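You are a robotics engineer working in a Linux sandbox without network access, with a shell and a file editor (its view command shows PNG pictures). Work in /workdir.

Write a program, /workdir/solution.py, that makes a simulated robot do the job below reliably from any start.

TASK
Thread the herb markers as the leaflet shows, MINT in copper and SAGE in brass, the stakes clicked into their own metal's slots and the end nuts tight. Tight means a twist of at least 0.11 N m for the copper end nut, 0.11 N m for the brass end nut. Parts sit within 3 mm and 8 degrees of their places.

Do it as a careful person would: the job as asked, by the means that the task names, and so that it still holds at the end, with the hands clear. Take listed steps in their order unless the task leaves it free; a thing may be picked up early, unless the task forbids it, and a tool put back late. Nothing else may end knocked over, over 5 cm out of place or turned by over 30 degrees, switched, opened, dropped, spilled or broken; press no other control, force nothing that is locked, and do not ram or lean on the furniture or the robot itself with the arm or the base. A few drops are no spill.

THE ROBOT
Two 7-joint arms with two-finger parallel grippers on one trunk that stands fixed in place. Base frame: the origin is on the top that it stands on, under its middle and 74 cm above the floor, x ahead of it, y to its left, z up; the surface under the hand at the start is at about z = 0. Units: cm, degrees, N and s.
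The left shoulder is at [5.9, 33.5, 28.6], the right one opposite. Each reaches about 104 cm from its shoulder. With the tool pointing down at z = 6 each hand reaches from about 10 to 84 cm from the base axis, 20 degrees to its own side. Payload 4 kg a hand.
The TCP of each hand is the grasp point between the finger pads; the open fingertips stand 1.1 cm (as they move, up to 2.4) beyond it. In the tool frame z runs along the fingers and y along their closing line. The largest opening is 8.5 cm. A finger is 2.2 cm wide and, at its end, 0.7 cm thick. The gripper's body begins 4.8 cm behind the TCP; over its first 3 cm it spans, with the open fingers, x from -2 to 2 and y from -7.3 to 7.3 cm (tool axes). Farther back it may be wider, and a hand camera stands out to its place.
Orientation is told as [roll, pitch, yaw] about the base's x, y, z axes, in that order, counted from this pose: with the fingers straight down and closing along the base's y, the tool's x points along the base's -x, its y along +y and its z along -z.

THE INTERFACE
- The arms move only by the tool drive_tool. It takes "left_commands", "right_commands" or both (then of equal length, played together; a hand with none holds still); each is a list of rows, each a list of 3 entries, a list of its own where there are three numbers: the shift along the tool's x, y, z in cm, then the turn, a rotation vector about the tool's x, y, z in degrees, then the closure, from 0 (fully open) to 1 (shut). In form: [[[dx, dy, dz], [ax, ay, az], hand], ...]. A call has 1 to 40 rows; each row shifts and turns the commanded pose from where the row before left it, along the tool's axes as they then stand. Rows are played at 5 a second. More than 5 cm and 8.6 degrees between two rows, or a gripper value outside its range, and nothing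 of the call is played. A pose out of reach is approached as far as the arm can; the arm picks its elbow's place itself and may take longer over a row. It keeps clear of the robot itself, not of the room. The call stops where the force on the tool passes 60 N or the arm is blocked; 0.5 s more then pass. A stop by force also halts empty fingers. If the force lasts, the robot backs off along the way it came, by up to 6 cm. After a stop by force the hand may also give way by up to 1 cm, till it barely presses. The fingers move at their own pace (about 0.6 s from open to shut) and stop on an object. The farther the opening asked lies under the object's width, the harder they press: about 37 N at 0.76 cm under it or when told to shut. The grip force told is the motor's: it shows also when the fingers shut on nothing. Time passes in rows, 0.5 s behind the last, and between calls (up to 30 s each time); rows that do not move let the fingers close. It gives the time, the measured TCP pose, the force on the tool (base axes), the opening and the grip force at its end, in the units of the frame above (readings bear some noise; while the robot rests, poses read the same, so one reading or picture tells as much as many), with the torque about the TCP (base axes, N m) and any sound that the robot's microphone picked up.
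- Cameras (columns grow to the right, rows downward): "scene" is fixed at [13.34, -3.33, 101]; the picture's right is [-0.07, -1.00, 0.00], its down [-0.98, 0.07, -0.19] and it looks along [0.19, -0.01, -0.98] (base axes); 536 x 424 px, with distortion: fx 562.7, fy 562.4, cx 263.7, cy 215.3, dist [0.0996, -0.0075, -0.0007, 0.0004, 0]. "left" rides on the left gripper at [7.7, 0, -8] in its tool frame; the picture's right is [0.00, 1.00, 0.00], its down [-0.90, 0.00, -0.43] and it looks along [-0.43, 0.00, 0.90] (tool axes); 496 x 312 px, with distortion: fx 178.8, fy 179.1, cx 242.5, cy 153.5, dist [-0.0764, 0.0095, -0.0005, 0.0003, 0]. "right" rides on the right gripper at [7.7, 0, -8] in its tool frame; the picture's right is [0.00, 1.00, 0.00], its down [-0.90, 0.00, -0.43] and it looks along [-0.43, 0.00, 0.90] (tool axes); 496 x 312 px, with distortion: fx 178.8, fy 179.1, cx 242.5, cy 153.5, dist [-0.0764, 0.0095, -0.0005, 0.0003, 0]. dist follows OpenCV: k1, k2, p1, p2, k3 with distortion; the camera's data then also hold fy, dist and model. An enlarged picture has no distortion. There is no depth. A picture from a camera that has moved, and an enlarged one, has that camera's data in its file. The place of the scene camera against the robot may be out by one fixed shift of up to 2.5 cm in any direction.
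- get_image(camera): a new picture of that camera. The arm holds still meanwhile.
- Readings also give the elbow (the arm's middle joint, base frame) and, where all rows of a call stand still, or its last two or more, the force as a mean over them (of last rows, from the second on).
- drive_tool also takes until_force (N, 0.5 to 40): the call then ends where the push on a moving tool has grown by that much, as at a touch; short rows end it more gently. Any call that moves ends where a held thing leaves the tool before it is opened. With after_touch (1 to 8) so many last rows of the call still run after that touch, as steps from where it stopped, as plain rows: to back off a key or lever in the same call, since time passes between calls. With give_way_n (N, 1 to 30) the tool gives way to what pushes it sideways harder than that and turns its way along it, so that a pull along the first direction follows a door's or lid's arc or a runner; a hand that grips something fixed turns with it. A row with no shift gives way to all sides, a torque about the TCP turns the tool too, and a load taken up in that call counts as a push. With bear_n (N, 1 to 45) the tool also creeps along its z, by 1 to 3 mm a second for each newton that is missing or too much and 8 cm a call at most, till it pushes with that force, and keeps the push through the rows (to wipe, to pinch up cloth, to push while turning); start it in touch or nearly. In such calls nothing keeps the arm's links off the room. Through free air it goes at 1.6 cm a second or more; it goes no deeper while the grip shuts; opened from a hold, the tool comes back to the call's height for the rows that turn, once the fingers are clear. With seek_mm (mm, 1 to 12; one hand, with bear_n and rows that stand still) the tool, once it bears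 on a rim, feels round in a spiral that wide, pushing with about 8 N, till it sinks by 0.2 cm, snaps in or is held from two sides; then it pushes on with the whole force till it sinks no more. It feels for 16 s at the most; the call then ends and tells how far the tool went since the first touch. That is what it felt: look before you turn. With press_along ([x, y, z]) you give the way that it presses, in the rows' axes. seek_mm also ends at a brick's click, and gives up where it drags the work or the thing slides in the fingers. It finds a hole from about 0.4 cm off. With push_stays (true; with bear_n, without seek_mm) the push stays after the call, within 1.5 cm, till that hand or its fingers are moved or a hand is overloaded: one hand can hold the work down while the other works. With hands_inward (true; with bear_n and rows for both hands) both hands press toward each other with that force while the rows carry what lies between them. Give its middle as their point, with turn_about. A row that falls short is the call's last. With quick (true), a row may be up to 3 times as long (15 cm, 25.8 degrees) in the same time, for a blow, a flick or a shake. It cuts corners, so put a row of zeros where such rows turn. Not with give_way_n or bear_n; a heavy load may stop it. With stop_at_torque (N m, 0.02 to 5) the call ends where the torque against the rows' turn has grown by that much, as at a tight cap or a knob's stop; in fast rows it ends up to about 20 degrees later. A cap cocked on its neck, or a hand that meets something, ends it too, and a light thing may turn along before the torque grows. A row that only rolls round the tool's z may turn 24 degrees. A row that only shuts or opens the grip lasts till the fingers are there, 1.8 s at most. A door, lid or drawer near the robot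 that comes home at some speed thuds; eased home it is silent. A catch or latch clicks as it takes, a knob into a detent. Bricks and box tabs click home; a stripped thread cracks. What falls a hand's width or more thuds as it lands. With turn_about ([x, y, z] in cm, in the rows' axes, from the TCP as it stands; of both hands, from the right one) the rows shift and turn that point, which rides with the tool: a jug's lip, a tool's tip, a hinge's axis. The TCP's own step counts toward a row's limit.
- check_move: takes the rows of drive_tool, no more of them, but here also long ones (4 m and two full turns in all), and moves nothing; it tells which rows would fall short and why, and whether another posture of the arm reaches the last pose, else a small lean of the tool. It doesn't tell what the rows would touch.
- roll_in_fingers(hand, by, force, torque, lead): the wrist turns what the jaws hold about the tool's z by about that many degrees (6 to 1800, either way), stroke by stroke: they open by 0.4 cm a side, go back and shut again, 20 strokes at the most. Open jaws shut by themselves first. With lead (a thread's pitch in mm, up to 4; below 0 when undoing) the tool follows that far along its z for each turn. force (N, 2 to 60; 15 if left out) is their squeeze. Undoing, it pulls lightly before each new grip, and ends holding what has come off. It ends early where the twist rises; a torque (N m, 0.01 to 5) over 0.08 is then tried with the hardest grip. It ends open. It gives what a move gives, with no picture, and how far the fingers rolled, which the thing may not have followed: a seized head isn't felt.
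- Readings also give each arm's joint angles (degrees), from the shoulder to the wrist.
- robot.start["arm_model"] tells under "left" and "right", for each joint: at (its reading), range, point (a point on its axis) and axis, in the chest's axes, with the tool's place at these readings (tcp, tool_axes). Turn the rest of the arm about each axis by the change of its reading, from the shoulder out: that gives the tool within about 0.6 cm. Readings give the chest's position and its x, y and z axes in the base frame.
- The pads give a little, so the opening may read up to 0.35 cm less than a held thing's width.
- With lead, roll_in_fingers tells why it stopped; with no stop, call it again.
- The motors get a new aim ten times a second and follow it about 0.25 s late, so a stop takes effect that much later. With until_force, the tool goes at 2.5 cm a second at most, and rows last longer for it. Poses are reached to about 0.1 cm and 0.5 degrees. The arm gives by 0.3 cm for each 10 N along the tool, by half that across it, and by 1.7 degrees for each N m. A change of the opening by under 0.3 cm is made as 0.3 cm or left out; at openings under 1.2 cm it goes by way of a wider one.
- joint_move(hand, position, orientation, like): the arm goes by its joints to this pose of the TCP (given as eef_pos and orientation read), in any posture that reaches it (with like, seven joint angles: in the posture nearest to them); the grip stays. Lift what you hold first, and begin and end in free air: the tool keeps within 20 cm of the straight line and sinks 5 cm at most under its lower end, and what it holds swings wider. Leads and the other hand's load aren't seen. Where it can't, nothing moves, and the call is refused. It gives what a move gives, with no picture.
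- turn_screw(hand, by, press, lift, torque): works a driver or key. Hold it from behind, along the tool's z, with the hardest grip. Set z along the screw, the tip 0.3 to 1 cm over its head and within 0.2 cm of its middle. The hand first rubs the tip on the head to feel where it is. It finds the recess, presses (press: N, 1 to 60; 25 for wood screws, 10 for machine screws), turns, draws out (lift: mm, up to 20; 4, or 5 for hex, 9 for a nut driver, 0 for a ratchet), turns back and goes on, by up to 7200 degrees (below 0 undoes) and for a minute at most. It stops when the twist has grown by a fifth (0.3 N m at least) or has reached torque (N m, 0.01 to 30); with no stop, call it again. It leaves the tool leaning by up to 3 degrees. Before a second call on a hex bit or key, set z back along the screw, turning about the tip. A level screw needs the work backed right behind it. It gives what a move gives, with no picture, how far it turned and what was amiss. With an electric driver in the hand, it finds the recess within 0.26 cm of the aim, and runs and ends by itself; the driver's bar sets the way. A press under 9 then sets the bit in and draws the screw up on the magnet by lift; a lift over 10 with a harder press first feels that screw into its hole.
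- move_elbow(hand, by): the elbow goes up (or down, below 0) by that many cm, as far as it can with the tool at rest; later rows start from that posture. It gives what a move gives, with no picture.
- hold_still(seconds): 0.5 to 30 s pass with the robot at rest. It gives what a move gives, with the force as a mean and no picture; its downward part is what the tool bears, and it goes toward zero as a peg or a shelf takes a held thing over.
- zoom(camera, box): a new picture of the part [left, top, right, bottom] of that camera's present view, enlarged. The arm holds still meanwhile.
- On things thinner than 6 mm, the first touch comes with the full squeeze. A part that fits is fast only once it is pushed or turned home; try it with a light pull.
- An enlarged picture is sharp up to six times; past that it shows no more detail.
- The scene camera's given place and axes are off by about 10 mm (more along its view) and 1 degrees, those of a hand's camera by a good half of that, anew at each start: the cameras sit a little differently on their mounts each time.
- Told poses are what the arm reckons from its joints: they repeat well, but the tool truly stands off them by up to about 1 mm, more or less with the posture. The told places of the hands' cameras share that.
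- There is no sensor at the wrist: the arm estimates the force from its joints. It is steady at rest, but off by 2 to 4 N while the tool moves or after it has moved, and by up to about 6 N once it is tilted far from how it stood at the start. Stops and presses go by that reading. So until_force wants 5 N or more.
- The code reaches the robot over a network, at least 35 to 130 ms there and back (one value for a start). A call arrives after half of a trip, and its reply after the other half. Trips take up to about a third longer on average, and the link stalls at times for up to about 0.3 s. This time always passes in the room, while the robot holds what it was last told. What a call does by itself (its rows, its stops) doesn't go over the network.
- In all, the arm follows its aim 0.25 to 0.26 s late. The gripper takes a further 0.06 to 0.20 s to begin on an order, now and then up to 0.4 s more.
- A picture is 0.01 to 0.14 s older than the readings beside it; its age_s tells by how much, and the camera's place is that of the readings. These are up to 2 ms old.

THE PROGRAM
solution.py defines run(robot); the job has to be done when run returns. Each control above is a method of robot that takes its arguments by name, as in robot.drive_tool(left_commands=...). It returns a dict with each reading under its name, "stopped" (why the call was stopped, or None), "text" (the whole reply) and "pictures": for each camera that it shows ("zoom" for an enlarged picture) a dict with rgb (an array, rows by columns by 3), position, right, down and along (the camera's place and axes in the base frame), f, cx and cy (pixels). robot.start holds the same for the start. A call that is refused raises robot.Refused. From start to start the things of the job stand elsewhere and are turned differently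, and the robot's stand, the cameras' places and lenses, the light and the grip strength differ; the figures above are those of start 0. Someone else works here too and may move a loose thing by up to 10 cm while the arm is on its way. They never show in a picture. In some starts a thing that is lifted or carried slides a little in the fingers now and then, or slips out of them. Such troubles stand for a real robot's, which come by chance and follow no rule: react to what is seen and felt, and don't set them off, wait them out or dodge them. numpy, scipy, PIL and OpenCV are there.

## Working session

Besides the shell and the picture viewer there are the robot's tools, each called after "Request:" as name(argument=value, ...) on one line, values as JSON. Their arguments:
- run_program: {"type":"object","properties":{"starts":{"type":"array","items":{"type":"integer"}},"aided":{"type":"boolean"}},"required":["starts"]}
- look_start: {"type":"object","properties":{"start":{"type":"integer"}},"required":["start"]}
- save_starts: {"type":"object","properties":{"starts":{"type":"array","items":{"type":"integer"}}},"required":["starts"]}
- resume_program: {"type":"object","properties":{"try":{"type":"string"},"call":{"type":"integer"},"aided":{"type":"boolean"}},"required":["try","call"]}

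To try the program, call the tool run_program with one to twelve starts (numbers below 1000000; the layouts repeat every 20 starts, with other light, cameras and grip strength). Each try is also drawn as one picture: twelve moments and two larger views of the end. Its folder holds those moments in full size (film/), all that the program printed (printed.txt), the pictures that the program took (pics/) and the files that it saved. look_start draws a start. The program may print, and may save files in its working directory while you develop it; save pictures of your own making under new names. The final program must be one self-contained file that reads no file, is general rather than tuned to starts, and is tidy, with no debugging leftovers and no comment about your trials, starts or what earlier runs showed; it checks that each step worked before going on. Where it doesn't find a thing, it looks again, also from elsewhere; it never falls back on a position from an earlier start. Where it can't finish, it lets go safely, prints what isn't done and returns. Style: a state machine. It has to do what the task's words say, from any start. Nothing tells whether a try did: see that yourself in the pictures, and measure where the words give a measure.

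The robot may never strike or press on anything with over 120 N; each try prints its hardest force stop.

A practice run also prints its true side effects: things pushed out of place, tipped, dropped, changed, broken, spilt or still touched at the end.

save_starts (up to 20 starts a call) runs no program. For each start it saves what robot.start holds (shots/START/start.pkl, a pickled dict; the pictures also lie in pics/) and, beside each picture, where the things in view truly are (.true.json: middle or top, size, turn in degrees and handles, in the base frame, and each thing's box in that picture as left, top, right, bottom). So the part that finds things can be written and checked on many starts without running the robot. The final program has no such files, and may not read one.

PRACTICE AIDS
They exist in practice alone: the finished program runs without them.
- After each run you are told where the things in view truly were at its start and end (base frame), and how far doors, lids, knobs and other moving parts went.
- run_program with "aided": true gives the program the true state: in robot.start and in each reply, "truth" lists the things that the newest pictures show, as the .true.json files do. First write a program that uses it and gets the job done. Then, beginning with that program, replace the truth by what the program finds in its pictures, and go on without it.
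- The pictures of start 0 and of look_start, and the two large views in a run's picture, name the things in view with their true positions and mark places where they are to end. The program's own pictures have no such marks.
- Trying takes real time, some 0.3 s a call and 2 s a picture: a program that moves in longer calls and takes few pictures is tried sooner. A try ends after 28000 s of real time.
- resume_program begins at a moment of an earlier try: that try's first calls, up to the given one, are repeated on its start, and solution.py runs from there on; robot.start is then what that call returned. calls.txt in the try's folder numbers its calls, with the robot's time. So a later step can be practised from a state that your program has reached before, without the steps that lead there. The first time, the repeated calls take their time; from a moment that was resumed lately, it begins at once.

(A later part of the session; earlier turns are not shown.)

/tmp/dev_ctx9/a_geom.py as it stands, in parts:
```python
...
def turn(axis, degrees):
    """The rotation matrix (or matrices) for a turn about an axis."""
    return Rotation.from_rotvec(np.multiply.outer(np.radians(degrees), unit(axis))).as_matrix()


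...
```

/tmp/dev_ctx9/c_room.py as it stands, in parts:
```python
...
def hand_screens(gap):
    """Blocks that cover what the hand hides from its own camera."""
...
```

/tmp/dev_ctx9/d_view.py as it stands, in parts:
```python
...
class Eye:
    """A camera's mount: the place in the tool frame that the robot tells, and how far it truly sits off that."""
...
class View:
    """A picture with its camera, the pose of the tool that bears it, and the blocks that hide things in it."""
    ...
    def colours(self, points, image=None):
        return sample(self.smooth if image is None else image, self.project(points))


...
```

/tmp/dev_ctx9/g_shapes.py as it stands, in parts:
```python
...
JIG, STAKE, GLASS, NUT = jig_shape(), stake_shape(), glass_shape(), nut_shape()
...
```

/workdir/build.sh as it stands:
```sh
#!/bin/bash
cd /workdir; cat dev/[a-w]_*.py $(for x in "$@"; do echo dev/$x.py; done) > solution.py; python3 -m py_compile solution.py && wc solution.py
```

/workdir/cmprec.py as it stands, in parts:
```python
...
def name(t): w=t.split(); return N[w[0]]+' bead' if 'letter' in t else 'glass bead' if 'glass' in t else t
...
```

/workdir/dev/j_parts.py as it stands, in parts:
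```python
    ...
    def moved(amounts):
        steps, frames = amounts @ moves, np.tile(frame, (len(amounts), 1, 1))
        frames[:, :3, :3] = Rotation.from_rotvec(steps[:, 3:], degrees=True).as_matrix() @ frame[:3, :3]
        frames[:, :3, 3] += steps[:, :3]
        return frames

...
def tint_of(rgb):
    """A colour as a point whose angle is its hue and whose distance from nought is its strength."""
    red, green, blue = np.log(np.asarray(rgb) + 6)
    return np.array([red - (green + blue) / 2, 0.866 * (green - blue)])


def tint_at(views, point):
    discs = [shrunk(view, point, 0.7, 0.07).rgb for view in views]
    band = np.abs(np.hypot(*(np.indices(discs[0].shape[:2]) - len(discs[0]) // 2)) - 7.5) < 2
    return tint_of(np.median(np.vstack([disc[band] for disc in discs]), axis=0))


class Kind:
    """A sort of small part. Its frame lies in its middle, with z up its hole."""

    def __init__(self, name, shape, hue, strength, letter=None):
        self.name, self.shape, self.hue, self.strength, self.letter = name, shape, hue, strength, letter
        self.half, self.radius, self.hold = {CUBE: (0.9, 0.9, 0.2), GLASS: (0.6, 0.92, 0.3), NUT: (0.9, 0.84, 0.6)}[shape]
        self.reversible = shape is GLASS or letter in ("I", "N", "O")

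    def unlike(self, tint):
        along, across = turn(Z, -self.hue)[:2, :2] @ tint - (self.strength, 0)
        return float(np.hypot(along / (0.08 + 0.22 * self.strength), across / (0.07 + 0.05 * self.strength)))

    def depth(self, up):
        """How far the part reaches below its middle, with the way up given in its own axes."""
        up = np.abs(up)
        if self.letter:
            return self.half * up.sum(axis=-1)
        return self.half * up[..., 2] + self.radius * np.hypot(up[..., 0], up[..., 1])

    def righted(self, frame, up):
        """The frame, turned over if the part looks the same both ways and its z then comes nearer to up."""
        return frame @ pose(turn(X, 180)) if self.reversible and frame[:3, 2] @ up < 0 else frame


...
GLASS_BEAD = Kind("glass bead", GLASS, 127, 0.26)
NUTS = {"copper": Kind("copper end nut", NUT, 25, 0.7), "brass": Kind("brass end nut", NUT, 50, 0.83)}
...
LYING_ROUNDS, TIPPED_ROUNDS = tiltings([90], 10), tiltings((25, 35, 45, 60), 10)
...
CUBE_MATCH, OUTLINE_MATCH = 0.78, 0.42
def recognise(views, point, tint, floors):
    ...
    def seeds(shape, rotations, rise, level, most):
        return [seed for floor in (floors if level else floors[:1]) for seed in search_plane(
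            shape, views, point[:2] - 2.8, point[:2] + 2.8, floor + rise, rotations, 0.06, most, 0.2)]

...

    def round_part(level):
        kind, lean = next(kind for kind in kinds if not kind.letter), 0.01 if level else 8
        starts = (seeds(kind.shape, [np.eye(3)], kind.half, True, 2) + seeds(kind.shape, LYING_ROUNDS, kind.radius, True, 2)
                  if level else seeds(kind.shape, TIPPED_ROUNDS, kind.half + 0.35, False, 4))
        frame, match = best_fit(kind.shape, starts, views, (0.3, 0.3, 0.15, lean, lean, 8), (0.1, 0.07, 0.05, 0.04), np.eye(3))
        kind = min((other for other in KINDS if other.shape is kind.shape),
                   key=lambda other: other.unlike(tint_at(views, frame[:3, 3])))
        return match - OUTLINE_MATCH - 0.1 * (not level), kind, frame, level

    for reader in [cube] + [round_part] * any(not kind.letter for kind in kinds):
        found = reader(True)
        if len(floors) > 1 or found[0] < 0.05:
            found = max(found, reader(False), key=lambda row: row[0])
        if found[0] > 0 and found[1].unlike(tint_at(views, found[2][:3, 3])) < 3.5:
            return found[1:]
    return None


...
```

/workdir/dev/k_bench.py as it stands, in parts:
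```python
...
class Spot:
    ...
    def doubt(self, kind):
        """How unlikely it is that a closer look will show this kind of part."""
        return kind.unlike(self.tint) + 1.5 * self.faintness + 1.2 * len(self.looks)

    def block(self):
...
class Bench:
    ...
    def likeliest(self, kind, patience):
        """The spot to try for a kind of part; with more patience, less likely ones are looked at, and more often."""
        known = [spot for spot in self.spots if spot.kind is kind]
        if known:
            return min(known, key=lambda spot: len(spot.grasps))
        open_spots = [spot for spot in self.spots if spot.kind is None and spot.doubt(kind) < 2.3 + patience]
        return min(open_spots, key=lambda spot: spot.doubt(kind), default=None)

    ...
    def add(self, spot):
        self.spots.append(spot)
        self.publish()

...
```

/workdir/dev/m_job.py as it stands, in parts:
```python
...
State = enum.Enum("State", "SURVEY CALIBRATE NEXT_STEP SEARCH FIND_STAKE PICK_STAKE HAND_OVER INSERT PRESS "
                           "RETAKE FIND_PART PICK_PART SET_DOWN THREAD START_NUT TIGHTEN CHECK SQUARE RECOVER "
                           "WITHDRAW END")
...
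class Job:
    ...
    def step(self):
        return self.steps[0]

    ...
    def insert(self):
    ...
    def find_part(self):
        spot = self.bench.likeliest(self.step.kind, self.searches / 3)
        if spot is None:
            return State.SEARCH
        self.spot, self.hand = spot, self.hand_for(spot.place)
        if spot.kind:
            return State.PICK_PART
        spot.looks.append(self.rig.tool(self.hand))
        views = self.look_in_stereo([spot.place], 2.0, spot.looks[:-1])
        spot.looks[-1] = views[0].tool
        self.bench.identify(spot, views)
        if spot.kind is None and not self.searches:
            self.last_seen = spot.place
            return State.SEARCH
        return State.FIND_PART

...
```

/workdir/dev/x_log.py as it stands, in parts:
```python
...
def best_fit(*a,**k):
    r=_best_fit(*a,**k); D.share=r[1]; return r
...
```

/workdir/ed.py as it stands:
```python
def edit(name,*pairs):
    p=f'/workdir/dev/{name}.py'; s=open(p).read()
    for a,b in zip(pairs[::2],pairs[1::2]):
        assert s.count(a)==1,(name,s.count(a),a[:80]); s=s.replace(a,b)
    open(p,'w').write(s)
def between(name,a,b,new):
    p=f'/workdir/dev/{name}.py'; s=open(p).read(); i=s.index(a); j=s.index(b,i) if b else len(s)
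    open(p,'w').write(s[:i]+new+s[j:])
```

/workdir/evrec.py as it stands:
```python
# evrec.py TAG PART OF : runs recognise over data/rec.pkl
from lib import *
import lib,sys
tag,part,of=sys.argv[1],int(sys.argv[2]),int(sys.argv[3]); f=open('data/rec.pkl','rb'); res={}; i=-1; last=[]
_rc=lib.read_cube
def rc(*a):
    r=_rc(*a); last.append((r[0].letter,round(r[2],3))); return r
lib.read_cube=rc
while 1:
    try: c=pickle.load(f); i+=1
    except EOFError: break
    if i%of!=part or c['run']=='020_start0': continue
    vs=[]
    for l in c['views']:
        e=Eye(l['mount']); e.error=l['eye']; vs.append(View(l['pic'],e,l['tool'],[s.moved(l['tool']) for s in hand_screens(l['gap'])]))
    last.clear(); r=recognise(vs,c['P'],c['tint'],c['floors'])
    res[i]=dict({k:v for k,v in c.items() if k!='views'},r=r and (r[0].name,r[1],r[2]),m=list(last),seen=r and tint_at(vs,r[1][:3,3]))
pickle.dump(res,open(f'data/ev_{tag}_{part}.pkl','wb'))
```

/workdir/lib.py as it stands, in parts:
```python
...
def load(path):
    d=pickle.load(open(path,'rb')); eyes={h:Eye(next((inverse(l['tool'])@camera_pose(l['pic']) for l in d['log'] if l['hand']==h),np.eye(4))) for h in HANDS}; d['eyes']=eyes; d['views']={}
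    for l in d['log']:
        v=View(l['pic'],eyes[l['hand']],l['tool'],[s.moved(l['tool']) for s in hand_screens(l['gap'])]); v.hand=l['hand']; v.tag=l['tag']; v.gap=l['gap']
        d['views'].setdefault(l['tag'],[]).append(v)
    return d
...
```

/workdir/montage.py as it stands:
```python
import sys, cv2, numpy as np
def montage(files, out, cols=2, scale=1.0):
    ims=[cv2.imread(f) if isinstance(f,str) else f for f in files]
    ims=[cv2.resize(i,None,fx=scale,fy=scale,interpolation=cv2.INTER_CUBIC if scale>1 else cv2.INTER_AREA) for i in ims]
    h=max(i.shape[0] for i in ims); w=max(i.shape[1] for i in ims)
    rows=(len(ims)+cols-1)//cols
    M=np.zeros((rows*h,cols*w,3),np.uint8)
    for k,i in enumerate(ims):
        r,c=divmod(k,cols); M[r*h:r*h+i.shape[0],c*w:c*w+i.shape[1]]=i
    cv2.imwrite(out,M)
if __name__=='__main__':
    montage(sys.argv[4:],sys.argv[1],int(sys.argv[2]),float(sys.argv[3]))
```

View /workdir/v/m.png

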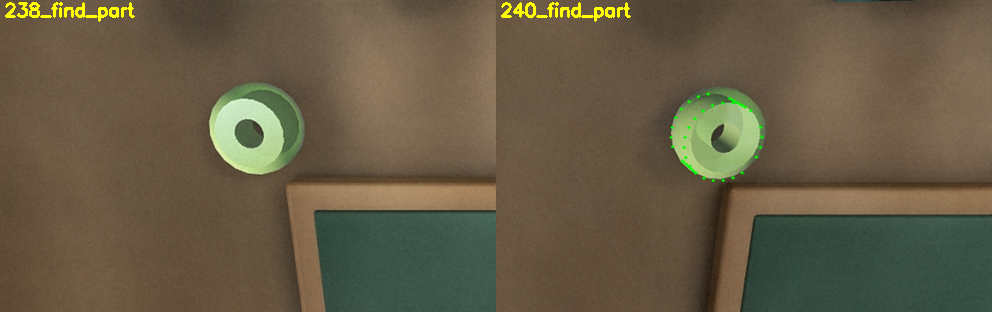

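```bash
cd /workdir && cat > t74.py <<'E'
# glass / nut tints, overview and close, with surroundings
from lib import *
from cmprec import name
f=open('data/rec.pkl','rb'); i=-1; rows=[]
while 1:
    try: c=pickle.load(f); i+=1
    except EOFError: break
    ts=[(name(n),np.array(p)) for n,p in c['truth']]
    if not ts: continue
    n,p=min(ts,key=lambda t:np.linalg.norm(t[1]-c['P']))
    if np.linalg.norm(p-c['P'])>1.6 or n[1]==' ': continue
    vs=[]
    for l in c['views']:
        e=Eye(l['mount']); e.error=l['eye']; vs.append(View(l['pic'],e,l['tool'],[s.moved(l['tool']) for s in hand_screens(l['gap'])]))
    ring=p+2.0*(turn(Z,np.arange(0,360,15))@X)-Z*0.6
    bg=np.median(np.vstack([v.colours(ring) for v in vs]),axis=0)
    rows.append((i,c['run'],n,c['tint'],tint_at(vs,p),tint_of(bg),bg.mean(),c['got']))
pickle.dump(rows,open('data/t74.pkl','wb'))
import matplotlib; matplotlib.use('Agg')
E
sed -i '$d' t74.py && time python3 t74.py && python3 - <<'E'
import pickle,numpy as np
np.set_printoptions(precision=2,suppress=True)
import sys; sys.path.insert(0,'/workdir')
from lib import *
rows=pickle.load(open('/workdir/data/t74.pkl','rb'))
seen=set()
for n in ('glass bead',):
    rs=[r for r in rows if r[2]==n]
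    rs.sort(key=lambda r:-GLASS_BEAD.unlike(r[3]))
    for r in rs:
        key=(int(r[1].split('start')[1]),tuple(np.round(r[5],1)))
        if key in seen: continue
        seen.add(key)
        print(r[0],r[1],'over',r[3],round(GLASS_BEAD.unlike(r[3]),1),'close',r[4],round(GLASS_BEAD.unlike(r[4]),1),'bg',r[5],int(r[6]))
for n in ('brass end nut','copper end nut'):
    rs=[r for r in rows if r[2]==n]; k=NUTS[n.split()[0]]
    print(n,len(rs),'over',np.percentile([k.unlike(r[3]) for r in rs],[50,90,100]),'close',np.percentile([k.unlike(r[4]) for r in rs],[50,90,100]),'as glass close',np.percentile([GLASS_BEAD.unlike(r[4]) for r in rs],[0,10,50]))
E
```

```text
269 021_start0 over [0.83 0.97] 15.0 close [-0.47 -0.05] 4.9 bg [0.55 0.43] 68
266 021_start0 over [0.72 0.74] 12.3 close [-0.35 -0.05] 3.7 bg [0.49 0.31] 83
291 021_start0 over [0.81 0.36] 11.0 close [-0.16 -0.  ] 2.0 bg [0.6  0.23] 96
1339 029_start109 over [0.04 0.36] 3.0 close [0.03 0.33] 2.8 bg [0.29 0.21] 83
1333 029_start109 over [-0.    0.35] 2.5 close [-0.08  0.39] 2.2 bg [0.22 0.17] 125
1247 029_start106 over [-0.01  0.29] 2.0 close [-0.06  0.32] 1.7 bg [0.33 0.23] 191
4 020_start0 over [-0.03  0.31] 2.0 close [-0.01  0.27] 1.9 bg [0.09 0.12] 99
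293 021_start20 over [-0.19  0.04] 1.8 close [-0.13  0.32] 1.2 bg [-0.04  0.16] 82
666 028_start81 over [-0.02  0.01] 1.8 close [-0.12  0.19] 0.3 bg [-0.35  0.06] 149
1249 029_start106 over [0.02 0.16] 1.7 close [-0.08  0.3 ] 1.5 bg [-0.16  0.14] 133
1142 029_start103 over [-0.19  0.05] 1.6 close [-0.27  0.21] 1.2 bg [0.18 0.13] 136
297 021_start20 over [-0.19  0.06] 1.6 close [-0.15  0.3 ] 0.9 bg [-0.26  0.12] 76
1209 029_start105 over [0.01 0.08] 1.6 close [0.02 0.05] 1.8 bg [0.17 0.14] 192
596 022_start49 over [-0.07  0.3 ] 1.6 close [-0.11  0.3 ] 1.2 bg [0.29 0.21] 176
414 021_start29 over [-0.3   0.21] 1.6 close [-0.29  0.22] 1.3 bg [0.08 0.07] 130
1213 029_start105 over [0.   0.08] 1.6 close [-0.05  0.17] 1.0 bg [-0.15  0.08] 142
784 028_start83 over [-0.06  0.28] 1.4 close [-0.14  0.3 ] 1.0 bg [0.27 0.19] 131
945 028_start88 over [-0.28  0.2 ] 1.4 close [-0.3   0.21] 1.5 bg [-0.02  0.08] 125
580 022_start47 over [-0.17  0.07] 1.3 close [-0.25  0.18] 1.1 bg [0.14 0.1 ] 161
464 022_start21 over [-0.27  0.19] 1.3 close [-0.27  0.18] 1.4 bg [-0.4   0.03] 127
981 029_start100 over [-0.04  0.22] 1.3 close [-0.01  0.35] 2.4 bg [0.26 0.22] 122
485 022_start22 over [-0.23  0.13] 1.3 close [-0.25  0.14] 1.4 bg [-0.39  0.07] 94
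563 022_start43 over [-0.23  0.13] 1.3 close [-0.27  0.18] 1.3 bg [0.08 0.08] 133
163 020_start6 over [-0.02  0.16] 1.3 close [-0.01  0.11] 1.4 bg [-0.12  0.15] 136
1001 029_start101 over [-0.03  0.12] 1.2 close [-0.13  0.22] 0.3 bg [0.23 0.17] 177
946 028_start88 over [-0.25  0.17] 1.2 close [-0.28  0.05] 2.4 bg [0.08 0.07] 165
670 028_start81 over [-0.03  0.11] 1.2 close [-0.    0.05] 1.6 bg [0.17 0.12] 214
901 028_start87 over [-0.09  0.29] 1.2 close [-0.1  0.3] 1.2 bg [0.3  0.18] 72
1214 029_start105 over [-0.03  0.13] 1.2 close [-0.07  0.2 ] 0.8 bg [-0.39  0.04] 112
1304 029_start107 over [-0.16  0.09] 1.1 close [-0.24  0.22] 0.8 bg [0.16 0.13] 170
1112 029_start102 over [-0.24  0.17] 1.1 close [-0.25  0.18] 1.1 bg [-0.4   0.02] 111
431 021_start8 over [-0.26  0.21] 1.1 close [-0.27  0.23] 1.1 bg [-0.03  0.11] 104
0 020_start0 over [-0.1   0.08] 1.1 close [-0.07  0.3 ] 1.4 bg [0.3 0.2] 123
979 029_start100 over [-0.05  0.18] 1.0 close [-0.02  0.38] 2.6 bg [0.07 0.14] 93
1109 029_start102 over [-0.24  0.19] 1.0 close [-0.26  0.22] 1.0 bg [-0.24  0.02] 122
815 028_start84 over [-0.24  0.18] 1.0 close [-0.26  0.2 ] 1.1 bg [-0.4   0.03] 135
329 021_start22 over [-0.25  0.22] 0.9 close [-0.25  0.21] 0.9 bg [-0.39  0.04] 96
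546 022_start26 over [-0.25  0.23] 0.9 close [-0.26  0.23] 1.0 bg [0.07 0.09] 114
819 028_start84 over [-0.23  0.18] 0.9 close [-0.25  0.2 ] 1.0 bg [0.14 0.12] 186
161 020_start6 over [-0.1   0.25] 0.9 close [-0.19  0.26] 0.5 bg [0.2  0.17] 162
849 028_start85 over [-0.14  0.29] 0.8 close [-0.13  0.29] 0.9 bg [0.23 0.2 ] 195
613 028_start80 over [-0.14  0.28] 0.8 close [-0.09  0.33] 1.6 bg [-0.33  0.09] 80
480 022_start22 over [-0.24  0.24] 0.8 close [-0.25  0.27] 0.9 bg [-0.24  0.06] 103
696 028_start82 over [-0.23  0.21] 0.8 close [-0.22  0.28] 0.7 bg [-0.06  0.06] 95
699 028_start82 over [-0.23  0.2 ] 0.8 close [-0.23  0.22] 0.7 bg [-0.36  0.03] 84
397 021_start26 over [-0.23  0.22] 0.8 close [-0.24  0.24] 0.8 bg [-0.15  0.07] 105
999 029_start101 over [-0.09  0.14] 0.8 close [-0.14  0.21] 0.2 bg [-0.39  0.04] 129
308 021_start21 over [-0.21  0.18] 0.7 close [-0.24  0.2 ] 1.0 bg [0.17 0.13] 155
309 021_start21 over [-0.21  0.18] 0.7 close [-0.24  0.19] 0.9 bg [0.13 0.09] 161
210 020_start7 over [-0.15  0.28] 0.7 close [-0.18  0.31] 0.9 bg [0.26 0.21] 117
104 020_start3 over [-0.14  0.13] 0.7 close [-0.23  0.2 ] 0.8 bg [0.18 0.17] 137
209 020_start7 over [-0.16  0.14] 0.7 close [-0.15  0.31] 0.9 bg [0.25 0.21] 110
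380 021_start25 over [-0.13  0.27] 0.7 close [-0.18  0.29] 0.7 bg [0.2  0.17] 141
544 022_start26 over [-0.22  0.23] 0.6 close [-0.26  0.24] 1.0 bg [0.17 0.14] 135
102 020_start3 over [-0.21  0.19] 0.6 close [-0.26  0.21] 1.1 bg [0.15 0.13] 171
327 021_start22 over [-0.22  0.24] 0.6 close [-0.28  0.24] 1.2 bg [-0.13  0.07] 106
125 020_start5 over [-0.21  0.21] 0.6 close [-0.22  0.23] 0.6 bg [-0.32  0.09] 118
616 028_start80 over [-0.17  0.28] 0.6 close [-0.13  0.3 ] 1.0 bg [-0.24  0.08] 79
292 021_start20 over [-0.1   0.16] 0.6 close [-0.15  0.28] 0.7 bg [0.26 0.18] 108
612 028_start80 over [-0.1  0.2] 0.5 close [-0.11  0.28] 1.0 bg [0.22 0.18] 123
412 021_start29 over [-0.15  0.26] 0.5 close [-0.19  0.28] 0.6 bg [0.22 0.15] 109
1187 029_start104 over [-0.21  0.24] 0.5 close [-0.22  0.26] 0.6 bg [-0.32  0.08] 108
522 022_start25 over [-0.19  0.26] 0.5 close [-0.19  0.28] 0.6 bg [-0.29  0.12] 99
429 021_start8 over [-0.2   0.24] 0.4 close [-0.28  0.22] 1.2 bg [0.13 0.11] 142
700 028_start82 over [-0.2   0.23] 0.4 close [-0.2   0.25] 0.5 bg [-0.34  0.07] 79
611 028_start80 over [-0.13  0.16] 0.4 close [-0.09  0.32] 1.5 bg [0.03 0.15] 101
362 021_start24 over [-0.19  0.25] 0.4 close [-0.21  0.26] 0.6 bg [-0.32  0.08] 81
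1305 029_start107 over [-0.16  0.25] 0.4 close [-0.24  0.27] 0.8 bg [0.15 0.12] 124
123 020_start5 over [-0.13  0.22] 0.3 close [-0.2   0.24] 0.4 bg [0.18 0.14] 167
665 028_start81 over [-0.16  0.18] 0.3 close [-0.14  0.19] 0.2 bg [-0.36  0.06] 149
846 028_start85 over [-0.13  0.18] 0.3 close [-0.1   0.15] 0.6 bg [-0.35  0.07] 108
1185 029_start104 over [-0.18  0.22] 0.2 close [-0.22  0.24] 0.6 bg [0.2  0.16] 164
360 021_start24 over [-0.16  0.23] 0.2 close [-0.24  0.24] 0.8 bg [0.19 0.15] 137
577 022_start47 over [-0.17  0.2 ] 0.2 close [-0.26  0.21] 1.0 bg [0.15 0.11] 147
847 028_start85 over [-0.14  0.2 ] 0.2 close [-0.14  0.24] 0.4 bg [-0.27  0.1 ] 94
124 020_start5 over [-0.16  0.21] 0.0 close [-0.09  0.34] 1.7 bg [0.32 0.24] 127
228 021_start0 over [-0.16  0.21] 0.0 close [-0.15  0.3 ] 0.9 bg [0.24 0.17] 114
316 021_start21 over [-0.16  0.21] 0.0 close [-0.21  0.24] 0.6 bg [0.22 0.16] 106
328 021_start22 over [-0.16  0.21] 0.0 close [-0.19  0.14] 0.8 bg [0.18 0.15] 124
330 021_start22 over [-0.16  0.21] 0.0 close [-0.17  0.19] 0.2 bg [0.19 0.16] 128
363 021_start24 over [-0.16  0.21] 0.0 close [-0.09  0.33] 1.5 bg [0.31 0.22] 92
379 021_start25 over [-0.16  0.21] 0.0 close [-0.12  0.34] 1.4 bg [0.26 0.2 ] 111
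698 028_start82 over [-0.16  0.21] 0.0 close [-0.15  0.28] 0.7 bg [0.26 0.17] 108
818 028_start84 over [-0.16  0.21] 0.0 close [-0.21  0.24] 0.5 bg [0.22 0.19] 134
850 028_start85 over [-0.16  0.21] 0.0 close [-0.11  0.26] 0.8 bg [0.28 0.23] 94
904 028_start87 over [-0.16  0.21] 0.0 close [-0.16  0.23] 0.2 bg [0.24 0.16] 146
1000 029_start101 over [-0.16  0.21] 0.0 close [-0.09  0.16] 0.7 bg [0.18 0.14] 153
1110 029_start102 over [-0.16  0.21] 0.0 close [-0.21  0.21] 0.6 bg [0.18 0.13] 137
1140 029_start103 over [-0.16  0.21] 0.0 close [-0.26  0.18] 1.2 bg [0.13 0.09] 147
1186 029_start104 over [-0.16  0.21] 0.0 close [-0.13  0.29] 0.9 bg [0.27 0.18] 97
brass end nut 72 over [0.43 1.23 2.32] close [0.76 1.26 1.9 ] as glass close [ 6.93  9.65 11.98]
copper end nut 52 over [0.64 0.97 1.5 ] close [0.99 1.22 1.65] as glass close [ 9.35 10.03 11.34]
real	0m1.615s
user	0m1.600s
sys	0m0.182s
```

```bash
cd /workdir && cat ed.py | head -30 && python3 - <<'E'
from ed import *
edit('j_parts','''    """A sort of small part. Its frame lies in its middle, with z up its hole."""
''','''    """A sort of small part. Its frame lies in its middle, with z up its hole. Glass takes on colour from what is under it."""
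''','''        self.reversible = shape is GLASS or letter in ("I", "N", "O")
''','''        self.reversible = shape is GLASS or letter in ("I", "N", "O")
        self.spread = (0.16, 0.14) if shape is GLASS else (0.08 + 0.22 * strength, 0.07 + 0.05 * strength)
''','''        along, across = turn(Z, -self.hue)[:2, :2] @ tint - (self.strength, 0)
        return float(np.hypot(along / (0.08 + 0.22 * self.strength), across / (0.07 + 0.05 * self.strength)))
''','''        return float(np.linalg.norm((turn(Z, -self.hue)[:2, :2] @ tint - (self.strength, 0)) / self.spread))
''')
between('j_parts','    def round_part(level):','    for reader in [cube]','''    def round_part(level):
        found, lean = [], 0.01 if level else 8
        for sorts in ([GLASS_BEAD], [*NUTS.values()]):
            shape, half, radius = sorts[0].shape, sorts[0].half, sorts[0].radius
            starts = (seeds(shape, [np.eye(3)], half, True, 2) + seeds(shape, LYING_ROUNDS, radius, True, 2)
                      if level else seeds(shape, TIPPED_ROUNDS, half + 0.35, False, 4))
            frame, match = best_fit(shape, starts, views, (0.3, 0.3, 0.15, lean, lean, 8), (0.1, 0.07, 0.05, 0.04), np.eye(3))
            found += [(match, kind.unlike(tint_at(views, frame[:3, 3])), kind, frame) for kind in sorts]
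        match, _, kind, frame = max(found, key=lambda row: row[0] - 0.1 * row[1])
        return match - OUTLINE_MATCH - 0.1 * (not level), kind, frame, level

''')
edit('k_bench','''        return kind.unlike(self.tint) + 1.5 * self.faintness + 1.2 * len(self.looks)
''','''        return kind.unlike(self.tint) + 1.5 * self.faintness + 1.2 * len(self.looks) + 2.0 * (self.kind is not None)
''','''        open_spots = [spot for spot in self.spots if spot.kind is None and spot.doubt(kind) < 2.3 + patience]
''','''        open_spots = [spot for spot in self.spots if spot.doubt(kind) < 2.3 + patience]
''')
edit('m_job','''        if spot.kind:
            return State.PICK_PART
''','''        if spot.kind is self.step.kind:
            return State.PICK_PART
''')
E
grep -n "def round_part" -A16 dev/j_parts.py; ./build.sh; (python3 evrec.py g2 0 2 & python3 evrec.py g2 1 2; wait) > /dev/null 2>/tmp/ev.err &
sleep 1; echo started
```

```text
def edit(name,*pairs):
    p=f'/workdir/dev/{name}.py'; s=open(p).read()
    for a,b in zip(pairs[::2],pairs[1::2]):
        assert s.count(a)==1,(name,s.count(a),a[:80]); s=s.replace(a,b)
    open(p,'w').write(s)
def between(name,a,b,new):
    p=f'/workdir/dev/{name}.py'; s=open(p).read(); i=s.index(a); j=s.index(b,i) if b else len(s)
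    open(p,'w').write(s[:i]+new+s[j:])
190:    def round_part(level):
191-        found, lean = [], 0.01 if level else 8
192-        for sorts in ([GLASS_BEAD], [*NUTS.values()]):
193-            shape, half, radius = sorts[0].shape, sorts[0].half, sorts[0].radius
194-            starts = (seeds(shape, [np.eye(3)], half, True, 2) + seeds(shape, LYING_ROUNDS, radius, True, 2)
195-                      if level else seeds(shape, TIPPED_ROUNDS, half + 0.35, False, 4))
196-            frame, match = best_fit(shape, starts, views, (0.3, 0.3, 0.15, lean, lean, 8), (0.1, 0.07, 0.05, 0.04), np.eye(3))
197-            found += [(match, kind.unlike(tint_at(views, frame[:3, 3])), kind, frame) for kind in sorts]
198-        match, _, kind, frame = max(found, key=lambda row: row[0] - 0.1 * row[1])
199-        return match - OUTLINE_MATCH - 0.1 * (not level), kind, frame, level
200-
201-    for reader in [cube] + [round_part] * any(not kind.letter for kind in kinds):
202-        found = reader(True)
203-        if len(floors) > 1 or found[0] < 0.05:
204-            found = max(found, reader(False), key=lambda row: row[0])
205-        if found[0] > 0 and found[1].unlike(tint_at(views, found[2][:3, 3])) < 3.5:
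206-            return found[1:]
  2434  14999 123368 solution.py
started
```

```bash
cd /workdir && cat dev/l_plan.py && cat dev/c_room.py
```

```text
# ---------------------------------------------------------------- planning grasps

Grasp = collections.namedtuple("Grasp", "cost tool hover posture opening width held")
LEANS = np.arange(-25.0, 61.0, 5.0)
LEANING_UPS = np.column_stack([np.sin(np.radians(LEANS)), 0 * LEANS, -np.cos(np.radians(LEANS))])
APPROACH, LIFT = 6.0, 7.0
WIDEST = 1.9
STAKE_LEANS = (0, 10, -10, 18, -18, 30, -30, 45, -45)
STAKE_GRIPS = ([(COLLAR / 2, x, COLLAR_WIDTH, 3 * abs(x)) for x in (0, 0.7, -0.7)]
               + [(along, 0, ROD_WIDTH, 3 + along / 2) for along in (2.8, 4.5, 6.5)])


def padded_hand(*gaps):
    """The hand at several openings, with room to spare round all but its pads."""
    balls = np.unique(np.vstack([hand_balls(gap) for gap in gaps]), axis=0)
    return balls + np.outer(balls[:, 3] > 0, (0, 0, 0, 0.5))


def readiness(kind, held, width):
    """How far a held part is tilted, as a share of what threading allows; infinite if it is held too low or crookedly."""
    held = kind.righted(held, -Z)
    tips = carry(inverse(held), grid((-PAD_HALF, PAD_HALF), (-width / 2, width / 2), [fingertip(width)]))
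    if tips[:, 2].min() < 0.05 - kind.half or width > WIDEST:
        return np.inf
    return angle_between(held[:3, 2], -Z) / (8 if kind.shape is NUT else 18)


def landings(kind, held, width):
    """For each lean of the tool, the cost of putting a held part down like that, and the TCP's height for it."""
    ups = LEANING_UPS @ held[:3, :3]
    upright = np.abs(ups[:, 2]) if kind.reversible else ups[:, 2]
    lying = np.abs(ups[:, :2]).max(axis=1) if kind.letter else np.linalg.norm(ups[:, :2], axis=1)
    tilts = np.degrees(np.arccos(np.clip([upright, lying], -1, 1)))
    costs = np.where(tilts <= 20, (tilts / 12) ** 2 + [[0], [8]], 14 + tilts / 10).min(axis=0)
    resting = kind.depth(ups) - LEANING_UPS @ held[:3, 3]
    pads = PAD_HALF * np.abs(LEANING_UPS[:, 0]) - fingertip(width) * LEANING_UPS[:, 2]
    drops = np.maximum(pads + 0.15 - resting, 0.03)
    return costs + (LEANS / 45) ** 2 + 2 * drops + 12 * (drops > 0.6), resting + drops


def stake_balls(held):
    return np.column_stack([carry(held, np.linspace(*STAKE_ENDS, 14)), np.full(14, 0.7)])


def stake_landings(held):
    lowest = (LEANING_UPS @ stake_balls(held)[:, :3].T).min(axis=1)
    return 6 * np.abs(LEANING_UPS @ held[:3, 2]), 1.0 - lowest


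def prospect(kind, held, width):
    """What it will cost to get a part that is held like this on to its rod."""
    tilt = readiness(kind, held, width)
    return 3 * tilt if tilt < 0.7 else 4 + landings(kind, held, width)[0].min()


def pinches(kind, frame):
    """Closing lines for the fingers: each with the part's width, its axes once squeezed, and a cost."""
    axes = frame[:3, :3]
    if kind.letter:
        lines = [(sign * axis, 2 * kind.half) for axis in axes.T for sign in (1, -1)]
    else:
        level = unit(np.cross(axes[:, 2], Z) + 1e-3 * np.cross(axes[:, 2], X))
        lines = [(line, 2 * kind.radius) for line in turn(axes[:, 2], np.arange(0, 360, 15)) @ level]
        lines += [(sign * axes[:, 2], 2 * kind.half) for sign in (1, -1)]
    for line, width in lines:
        slope = abs(angle_between(line, Z) - 90)
        for share in ((1, 0.5, 0) if kind.letter and slope > 10 else (1,)) if slope < 42 else ():
            levelled = unit(line * (1, 1, share))
            yield levelled, width, swing(line, levelled) @ axes, slope * (0.06 - 0.04 * share)
        for askew in (-30, -15, 15, 30, 45) if kind.letter and slope < 10 else ():
            crooked = turn(Z, askew) @ line
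            yield crooked, 2 * kind.half * np.abs(crooked @ axes).sum(), axes, 10


def plan_grasp(rig, hand, spot):
    """The grasp of a part that promises the least trouble, or None."""
    kind, options = spot.kind, []
    for line, width, axes, cost in pinches(kind, spot.frame):
        down = unit(line * line[2] - Z)
        for lean in np.arange(-30, 61, 5):
            rotation = np.column_stack([np.cross(line, down), line, down]) @ turn(Y, lean)
            held = pose(rotation.T @ axes, (0, 0, fingertip(width) - kind.hold))
            repeats = sum(turn_between(pose(rotation), tool) < 35 for tool in spot.grasps)
            own = cost + (lean / 50) ** 2 + 3 * repeats
            outlook = min(prospect(kind, shifted(held, x * X), width) for x in (-0.4, 0, 0.4))
            options.append((own + outlook, own, rotation, axes, width))
    near = {name: [block for block in blocks if block.distance(spot.place) < (16 if isinstance(name, Spot) else 40)]
            for name, blocks in rig.things.items() if name is not spot}
    floors = near.pop("workspace") + near.pop("boards")
    unsure = [block for other in list(near) if isinstance(other, Spot) and not other.kind for block in near.pop(other)]
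    things = [block for blocks in near.values() for block in blocks] + rig.robot_blocks(hand)
    best = Grasp(np.inf, *[None] * 6)
    for bound, own, rotation, axes, width in sorted(options, key=lambda option: option[0]):
        if bound >= best.cost:
            break
        tool = pose(rotation, spot.place - rotation[:, 2] * (fingertip(width) - kind.hold))
        posture, strain = rig.posture(hand, [tool @ pose(place=-APPROACH * Z), tool, shifted(tool, LIFT * Z)])
        if bound + strain >= best.cost:
            continue
        for spare in (1.6, 0.8):
            offsets = grid((0, 0.4, -0.4, 0.7, -0.7), kind.hold + np.array([0, 0.3, 0.6, -0.35] if kind.letter else [0, 0.3, -0.2]))
            helds = [pose(rotation.T @ axes, (x, 0, fingertip(width) - depth)) for x, depth in offsets]
            tools = np.array([pose(axes, spot.place) @ inverse(held) for held in helds])
            balls = np.concatenate([place_balls(tools, padded_hand(width + spare, width))] + [
                place_balls(tools @ pose(place=-back * Z), padded_hand(width + spare)) for back in (1.2, 3, APPROACH)], axis=1)
            over_floor, room, leeway = clearance(balls, floors), clearance(balls, things), clearance(balls, unsure)
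            costs = (own + strain + 0.8 * (spare < 1) + np.abs(offsets[:, 0]) + np.abs(offsets[:, 1] - kind.hold)
                     + 6 * np.maximum(0.28 - over_floor, 0) + 1.5 * np.maximum(1 - np.minimum(room, leeway), 0)
                     + 15 * (leeway < 0.05) + 1.5 * (offsets[:, 1] < 0))
            for k in np.flatnonzero((over_floor > 0.1) & (room > 0.05)):
                cost = costs[k] + prospect(kind, helds[k], width)
                if cost < best.cost:
                    best = Grasp(cost, tools[k], tools[k] @ pose(place=-APPROACH * Z), posture, width + spare, width, helds[k])
    return best if best.tool is not None else None


def righting_strain(rig, hand, kind, part):
    """What it will cost to take a lying part from the side of its top, so that it can be stood up."""
    costs = [8.0]
    for yaw in heading(part[:3, 2]) + np.array([0, 180] if kind.reversible else [0]):
        for rotation in (downward(yaw + 180, -25), downward(yaw, 55)):
            tools = [pose(rotation, part[:3, 3] - rotation[:, 2] * back) for back in (2.2 + APPROACH, 2.2)]
            if rig.hand_room(hand, tools, 3.4, ("workspace", "boards"), NO_LOAD).min() > 0.8:
                costs.append(rig.posture(hand, tools)[1])
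    return min(costs)


def plan_set_down(rig, bench, hand, kind, held, width):
    """Tool poses above and at a free place for a part (as upright as can be) or a stake (as flat), and a posture."""
    costs, heights = landings(kind, held, width) if kind else stake_landings(held)
    hand_shape, strains, best = padded_hand(width, width + 1.4), {}, (np.inf, None, None)
    floors, things = rig.things["workspace"] + rig.things["boards"], rig.blocks(but=("workspace", "boards"))
    pairs = [(cost + far, k, place) for far, place in bench.free_places(rig.tool(hand)[:3, 3]) for k, cost in enumerate(costs)]
    for rank, (bound, k, place) in enumerate(sorted(pairs, key=lambda pair: pair[0])):
        if bound + rank / 50 >= best[0]:
            break
        rotations = [downward(yaw, LEANS[k]) for yaw in range(0, 360, 30)]
        lying = kind and abs((rotations[0] @ held[:3, 2])[2]) < 0.7
        tools = [pose(rotation, place - (rotation @ held[:3, 3]) * (1, 1, 0) + heights[k] * Z) for rotation in rotations]
        rooms = clearance(place_balls(tools, np.vstack([hand_shape, rig.loads[hand]])), things + rig.robot_blocks(hand))
        for tool, over_floor, room in zip(tools, clearance(place_balls(tools, hand_shape), floors), rooms):
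            if over_floor > 0.1 and room > 0.3:
                poses, key = [shifted(tool, LIFT * Z), tool], (*place, round(heading((tool @ held)[:3, 2])))
                posture, strain = rig.posture(hand, poses)
                cost = bound + max(1.5 - room, 0) + strain
                if lying and cost < best[0]:
                    if key not in strains:
                        strains[key] = righting_strain(rig, hand, kind, tool @ held)
                    cost += strains[key]
                best = min(best, (cost, poses, posture), key=lambda row: row[0])
    if best[1] is None:
        raise OutOfReach("there is no place to put it down")
    return best[1:]


def rod_grasps(held):
    """The poses, in a held stake's frame, from which the other hand can take its rod end on, closing across the blade."""
    if carry(inverse(held), 2 * Z)[2] > COLLAR + 0.9 or abs(held[1, 2]) > 0.5:
        return []
    holder = [block.moved(inverse(held)) for block in hand_blocks(3.5)]
    grasps = [pose(np.column_stack([-side * X, side * Y, -Z]), Z * (ROD_TIP + PALM + 0.6)) for side in (1, -1)]
    return [grasp for grasp in grasps if clearance(place_balls(grasp, hand_balls(2.5)), holder).min() > 0.3]


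def stake_pinches(stake):
    """Ways to grasp a lying stake, as a cost, a width and a tool pose: from both sides, or by the collar's flat faces."""
    axis = stake[:3, 2]
    for side, roll, lean, sunk, (along, x, width, bother) in itertools.product(
            (1, -1), (0, 12, -12, 24, -24), STAKE_LEANS, (0.6, 0.4, 0.18), STAKE_GRIPS):
        line = side * turn(axis, roll) @ unit(np.cross(Z, axis))
        rotation = np.column_stack([-side * axis, line, side * np.cross(line, axis)]) @ turn(Y, lean)
        yield (bother + abs(lean) / 15 + abs(roll) / 10 + 2 * (side < 0) + 4 * (0.6 - sunk), width,
               pose(rotation, carry(stake, Z * along) + rotation @ (x, 0, sunk - fingertip(width))))
    over_blade, beside_blade = grid((0, -0.6, 0.6), [-0.37]), grid((-PAD_HALF - 0.37, PAD_HALF + 0.37), (0.5, 0.1))
    for side, spin, roll in itertools.product((1, -1), (0, 90, 180, 270), (0, 20, -20)):
        down = stake[:3, :3] @ turn(Z, spin + roll) @ X
        rotation = np.column_stack([side * np.cross(axis, down), side * axis, down])
        for x, sunk in (over_blade if spin % 180 else beside_blade) if down[2] < -0.6 else ():
            yield (3 + abs(roll) / 20 + abs(x) - sunk, COLLAR,
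                   pose(rotation, carry(stake, Z * COLLAR / 2) + rotation @ (x, 0, sunk - fingertip(COLLAR))))


def plan_stake_grasp(rig, hand, metal, stake):
    """The grasp of a lying stake: one from which it can be handed over or, failing that, moved to a better place."""
    ways, options = list(stake_pinches(stake)), []
    blocks = [block for block in rig.blocks(but=(metal,)) + rig.robot_blocks(hand) if block.distance(stake[:3, 3]) < 45]
    for width, spare in itertools.product((COLLAR_WIDTH, COLLAR, ROD_WIDTH), (1.4, 0.8)):
        costs, _, tools = zip(*(way for way in ways if way[1] == width))
        balls = np.concatenate([place_balls(tools, padded_hand(width, width + spare))] + [
            place_balls(tools @ pose(place=-back * Z), padded_hand(width + spare)) for back in (2.5, APPROACH)], axis=1)
        for cost, tool, room in zip(costs, tools, clearance(balls, blocks)):
            if room > 0.05:
                awkward = not all(rod_grasps(shifted(inverse(tool) @ stake, x * X)) for x in (-0.3, 0.3))
                options.append((cost + (spare < 1) + 6 * awkward + 5 * max(0.25 - room, 0),
                                [tool @ pose(place=-APPROACH * Z), tool, shifted(tool, LIFT * Z)], width, spare))
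    (hover, tool, _), posture, width, spare = rig.choose(hand, options)
    return Grasp(0, tool, hover, posture, width + spare, width, inverse(tool) @ stake)


def plan_hand_over(rig, giver, held):
    """The giver's pose and posture for offering a stake's rod, and the taker's grasp in the stake's frame."""
    taker, side, best = OTHER[giver], rig.arms[giver].side, (np.inf, None)
    spins = np.array([0, 180]) - heading(held[1, :3])
    for z, x, y, yaw, tilt, spin, grasp in itertools.product(
            (23, 28, 33), (27, 33, 39), (6, 14, 22), (0, 25, -25), (35, 50), spins, rod_grasps(held)):
        stake = pose(turn(Z, yaw) @ turn(X, side * tilt) @ turn(Z, spin), (x, side * y, z))
        giving, taking = stake @ inverse(held), [stake @ grasp @ pose(place=-9 * Z), stake @ grasp]
        if giving[2, 2] > 0 or best[0] < 1 + z / 50:
            continue
        room = min(clearance(place_balls(giving, np.vstack([hand_balls(3.5), stake_balls(held)])), rig.blocks()).min(),
                   clearance(place_balls(taking, hand_balls(2.5)), rig.blocks()).min())
        if room > 2.5:
            posture, strain = rig.posture(giver, [giving, giving @ pose(place=-APPROACH * Z)])
            if strain + z / 50 < best[0]:
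                cost = strain + rig.posture(taker, taking)[1] + z / 50
                best = min(best, (cost, (giving, posture, grasp)), key=lambda pair: pair[0])
    if best[1] is None:
        raise OutOfReach("there is no place to hand the stake over")
    return best[1]


# ---------------------------------------------------------------- room to move in

class Block:
    """A box with rounded edges; with zero sides it is a capsule or a ball."""

    def __init__(self, frame, half, radius=0.0):
        self.frame, self.half, self.radius = frame, np.array(half, float), radius

    @classmethod
    def between(cls, low, high, frame=np.eye(4), radius=0.0):
        low, high = np.array(low, float), np.array(high, float)
        return cls(frame @ pose(place=(low + high) / 2), np.abs(high - low) / 2, radius)

    @classmethod
    def capsule(cls, a, b, radius):
        a, b = np.array(a, float), np.array(b, float)
        return cls(pose(swing(Z, b - a), (a + b) / 2), (0, 0, np.linalg.norm(b - a) / 2), radius)

    def moved(self, frame):
        return Block(frame @ self.frame, self.half, self.radius)

    def distance(self, points):
        over = np.abs((points - self.frame[:3, 3]) @ self.frame[:3, :3]) - self.half
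        return np.linalg.norm(np.maximum(over, 0), axis=-1) + np.minimum(over.max(axis=-1), 0) - self.radius

    def hides(self, eye, points):
        """Which of the points lie behind or in this block as seen from the eye."""
        back, half = inverse(self.frame), self.half + self.radius
        start = carry(back, eye)
        rays = carry(back, points) - start
        rays[np.abs(rays) < 1e-9] = 1e-9
        a, b = (-half - start) / rays, (half - start) / rays
        enters, leaves = np.minimum(a, b).max(axis=-1), np.maximum(a, b).min(axis=-1)
        return (enters < leaves) & (enters < 1) & (leaves > 0)


OPEN = 8.5
PAD_HALF, PAD_THICK = 1.1, 0.75
PALM = -4.8
CAMERA = np.array([7.7, 0.0, -8.0])


def fingertip(gap):
    """How far the fingertips stand beyond the TCP at an opening."""
    return 5.7 * np.sqrt(1 - (gap / 11.4 - 0.105) ** 2) - 3.28


def hand_balls(gap):
    """The hand as rows of x, y, z and radius in the tool frame."""
    tip, inner = fingertip(gap), gap / 2
    pad = grid(np.linspace(-PAD_HALF, PAD_HALF, 5), (inner, inner + PAD_THICK),
               tip - np.array([0, 0.4, 0.9, 1.5, 2.2, 3.0]), [0.0])
    knuckle, elbow = np.array([0, inner + 1.1, tip - 4.3, 1.1]), np.array([0, 4.6 + 0.15 * gap, -6.5, 1.5])
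    link = np.linspace(knuckle, elbow, 4)
    half = np.vstack([pad, link + (0.7, 0, 0, 0), link - (0.7, 0, 0, 0),
                      [(0, 1.2, -6.9, 2.1), (0, 3.4, -7.5, 2.1), (6.0, 2.4, -15.7, 2.8)]])
    body = [(8.4, 0, -9.9, 2.4), (5.5, 0, -11, 2.0), (-3.6, 0, -10.5, 2.2), (0, 0, -11.5, 4.1)]
    wrist = [(0, 0, z, 4.6) for z in (-16, -21, -26)]
    return np.vstack([half, half * (1, -1, 1, 1), body, wrist])


def hand_blocks(gap):
    """The hand and wrist as an obstacle for the other arm."""
    tip, outer = fingertip(gap), gap / 2 + PAD_THICK
    return [Block.between((-PAD_HALF, -outer, tip), (PAD_HALF, outer, tip - 3.5)),
            Block.between((-1, -outer - 1.5, tip - 4.2), (1, outer + 1.5, -5), radius=1.0),
            Block.between((-1, -6.3, -5.5), (1, 6.3, -9), radius=1.0),
            Block.between((0, -2.5, -10), (8.4, 2.5, -16), radius=2.5), Block.capsule((0, 0, -11), (0, 0, -31), 5)]


def hand_screens(gap):
    """Blocks that cover what the hand hides from its own camera."""
    tip, inner = fingertip(gap), gap / 2
    blocks = [Block.between((-2.1, -7.5, -10), (2.1, 7.5, PALM + 0.1))]
    for side in (1, -1):
        blocks += [Block.between((-1.17, side * (inner + 0.04), tip + 0.07), (1.17, side * (inner + 0.9), tip - 3.8)),
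                   Block.between((-2.0, side * (inner - 0.1), tip - 3.7), (2.0, side * (inner + 4.5), PALM))]
    return blocks


def clearance(balls, blocks):
    """The least distance from rows of balls (the last two axes) to any of the blocks."""
    gaps = [(block.distance(balls[..., :3]) - balls[..., 3]).min(axis=-1) for block in blocks]
    return np.min(gaps, axis=0) if gaps else np.full(balls.shape[:-2], 99.0)


def place_balls(frames, balls):
    frames = np.asarray(frames).reshape(-1, 4, 4)
    centres = balls[:, :3] @ frames[:, :3, :3].transpose(0, 2, 1) + frames[:, None, :3, 3]
    return np.concatenate([centres, np.broadcast_to(balls[:, 3:], centres.shape[:2] + (1,))], axis=-1)


def arm_balls(arm, joints):
    """The outer half of the upper arm, the forearm and the wrist, for rows of joint angles."""
    elbows, wrists, _ = arm.forward(joints)
    upper = np.linspace((arm.shoulder + elbows) / 2, elbows, 4, axis=1)
    centres = np.concatenate([upper, np.linspace(elbows, wrists, 7, axis=1)[:, 1:]], axis=1)
    return np.concatenate([centres, np.full(centres.shape[:2] + (1,), 5.5)], axis=-1)


TABLE = Block.between((-60, -150, -20), (150, 150, 0))
TRUNK = [Block.capsule((-2, 0, 0), (-2, 0, 110), 4.0), Block.between((-10, -4.5, 0), (7, 4.5, 13))]
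```

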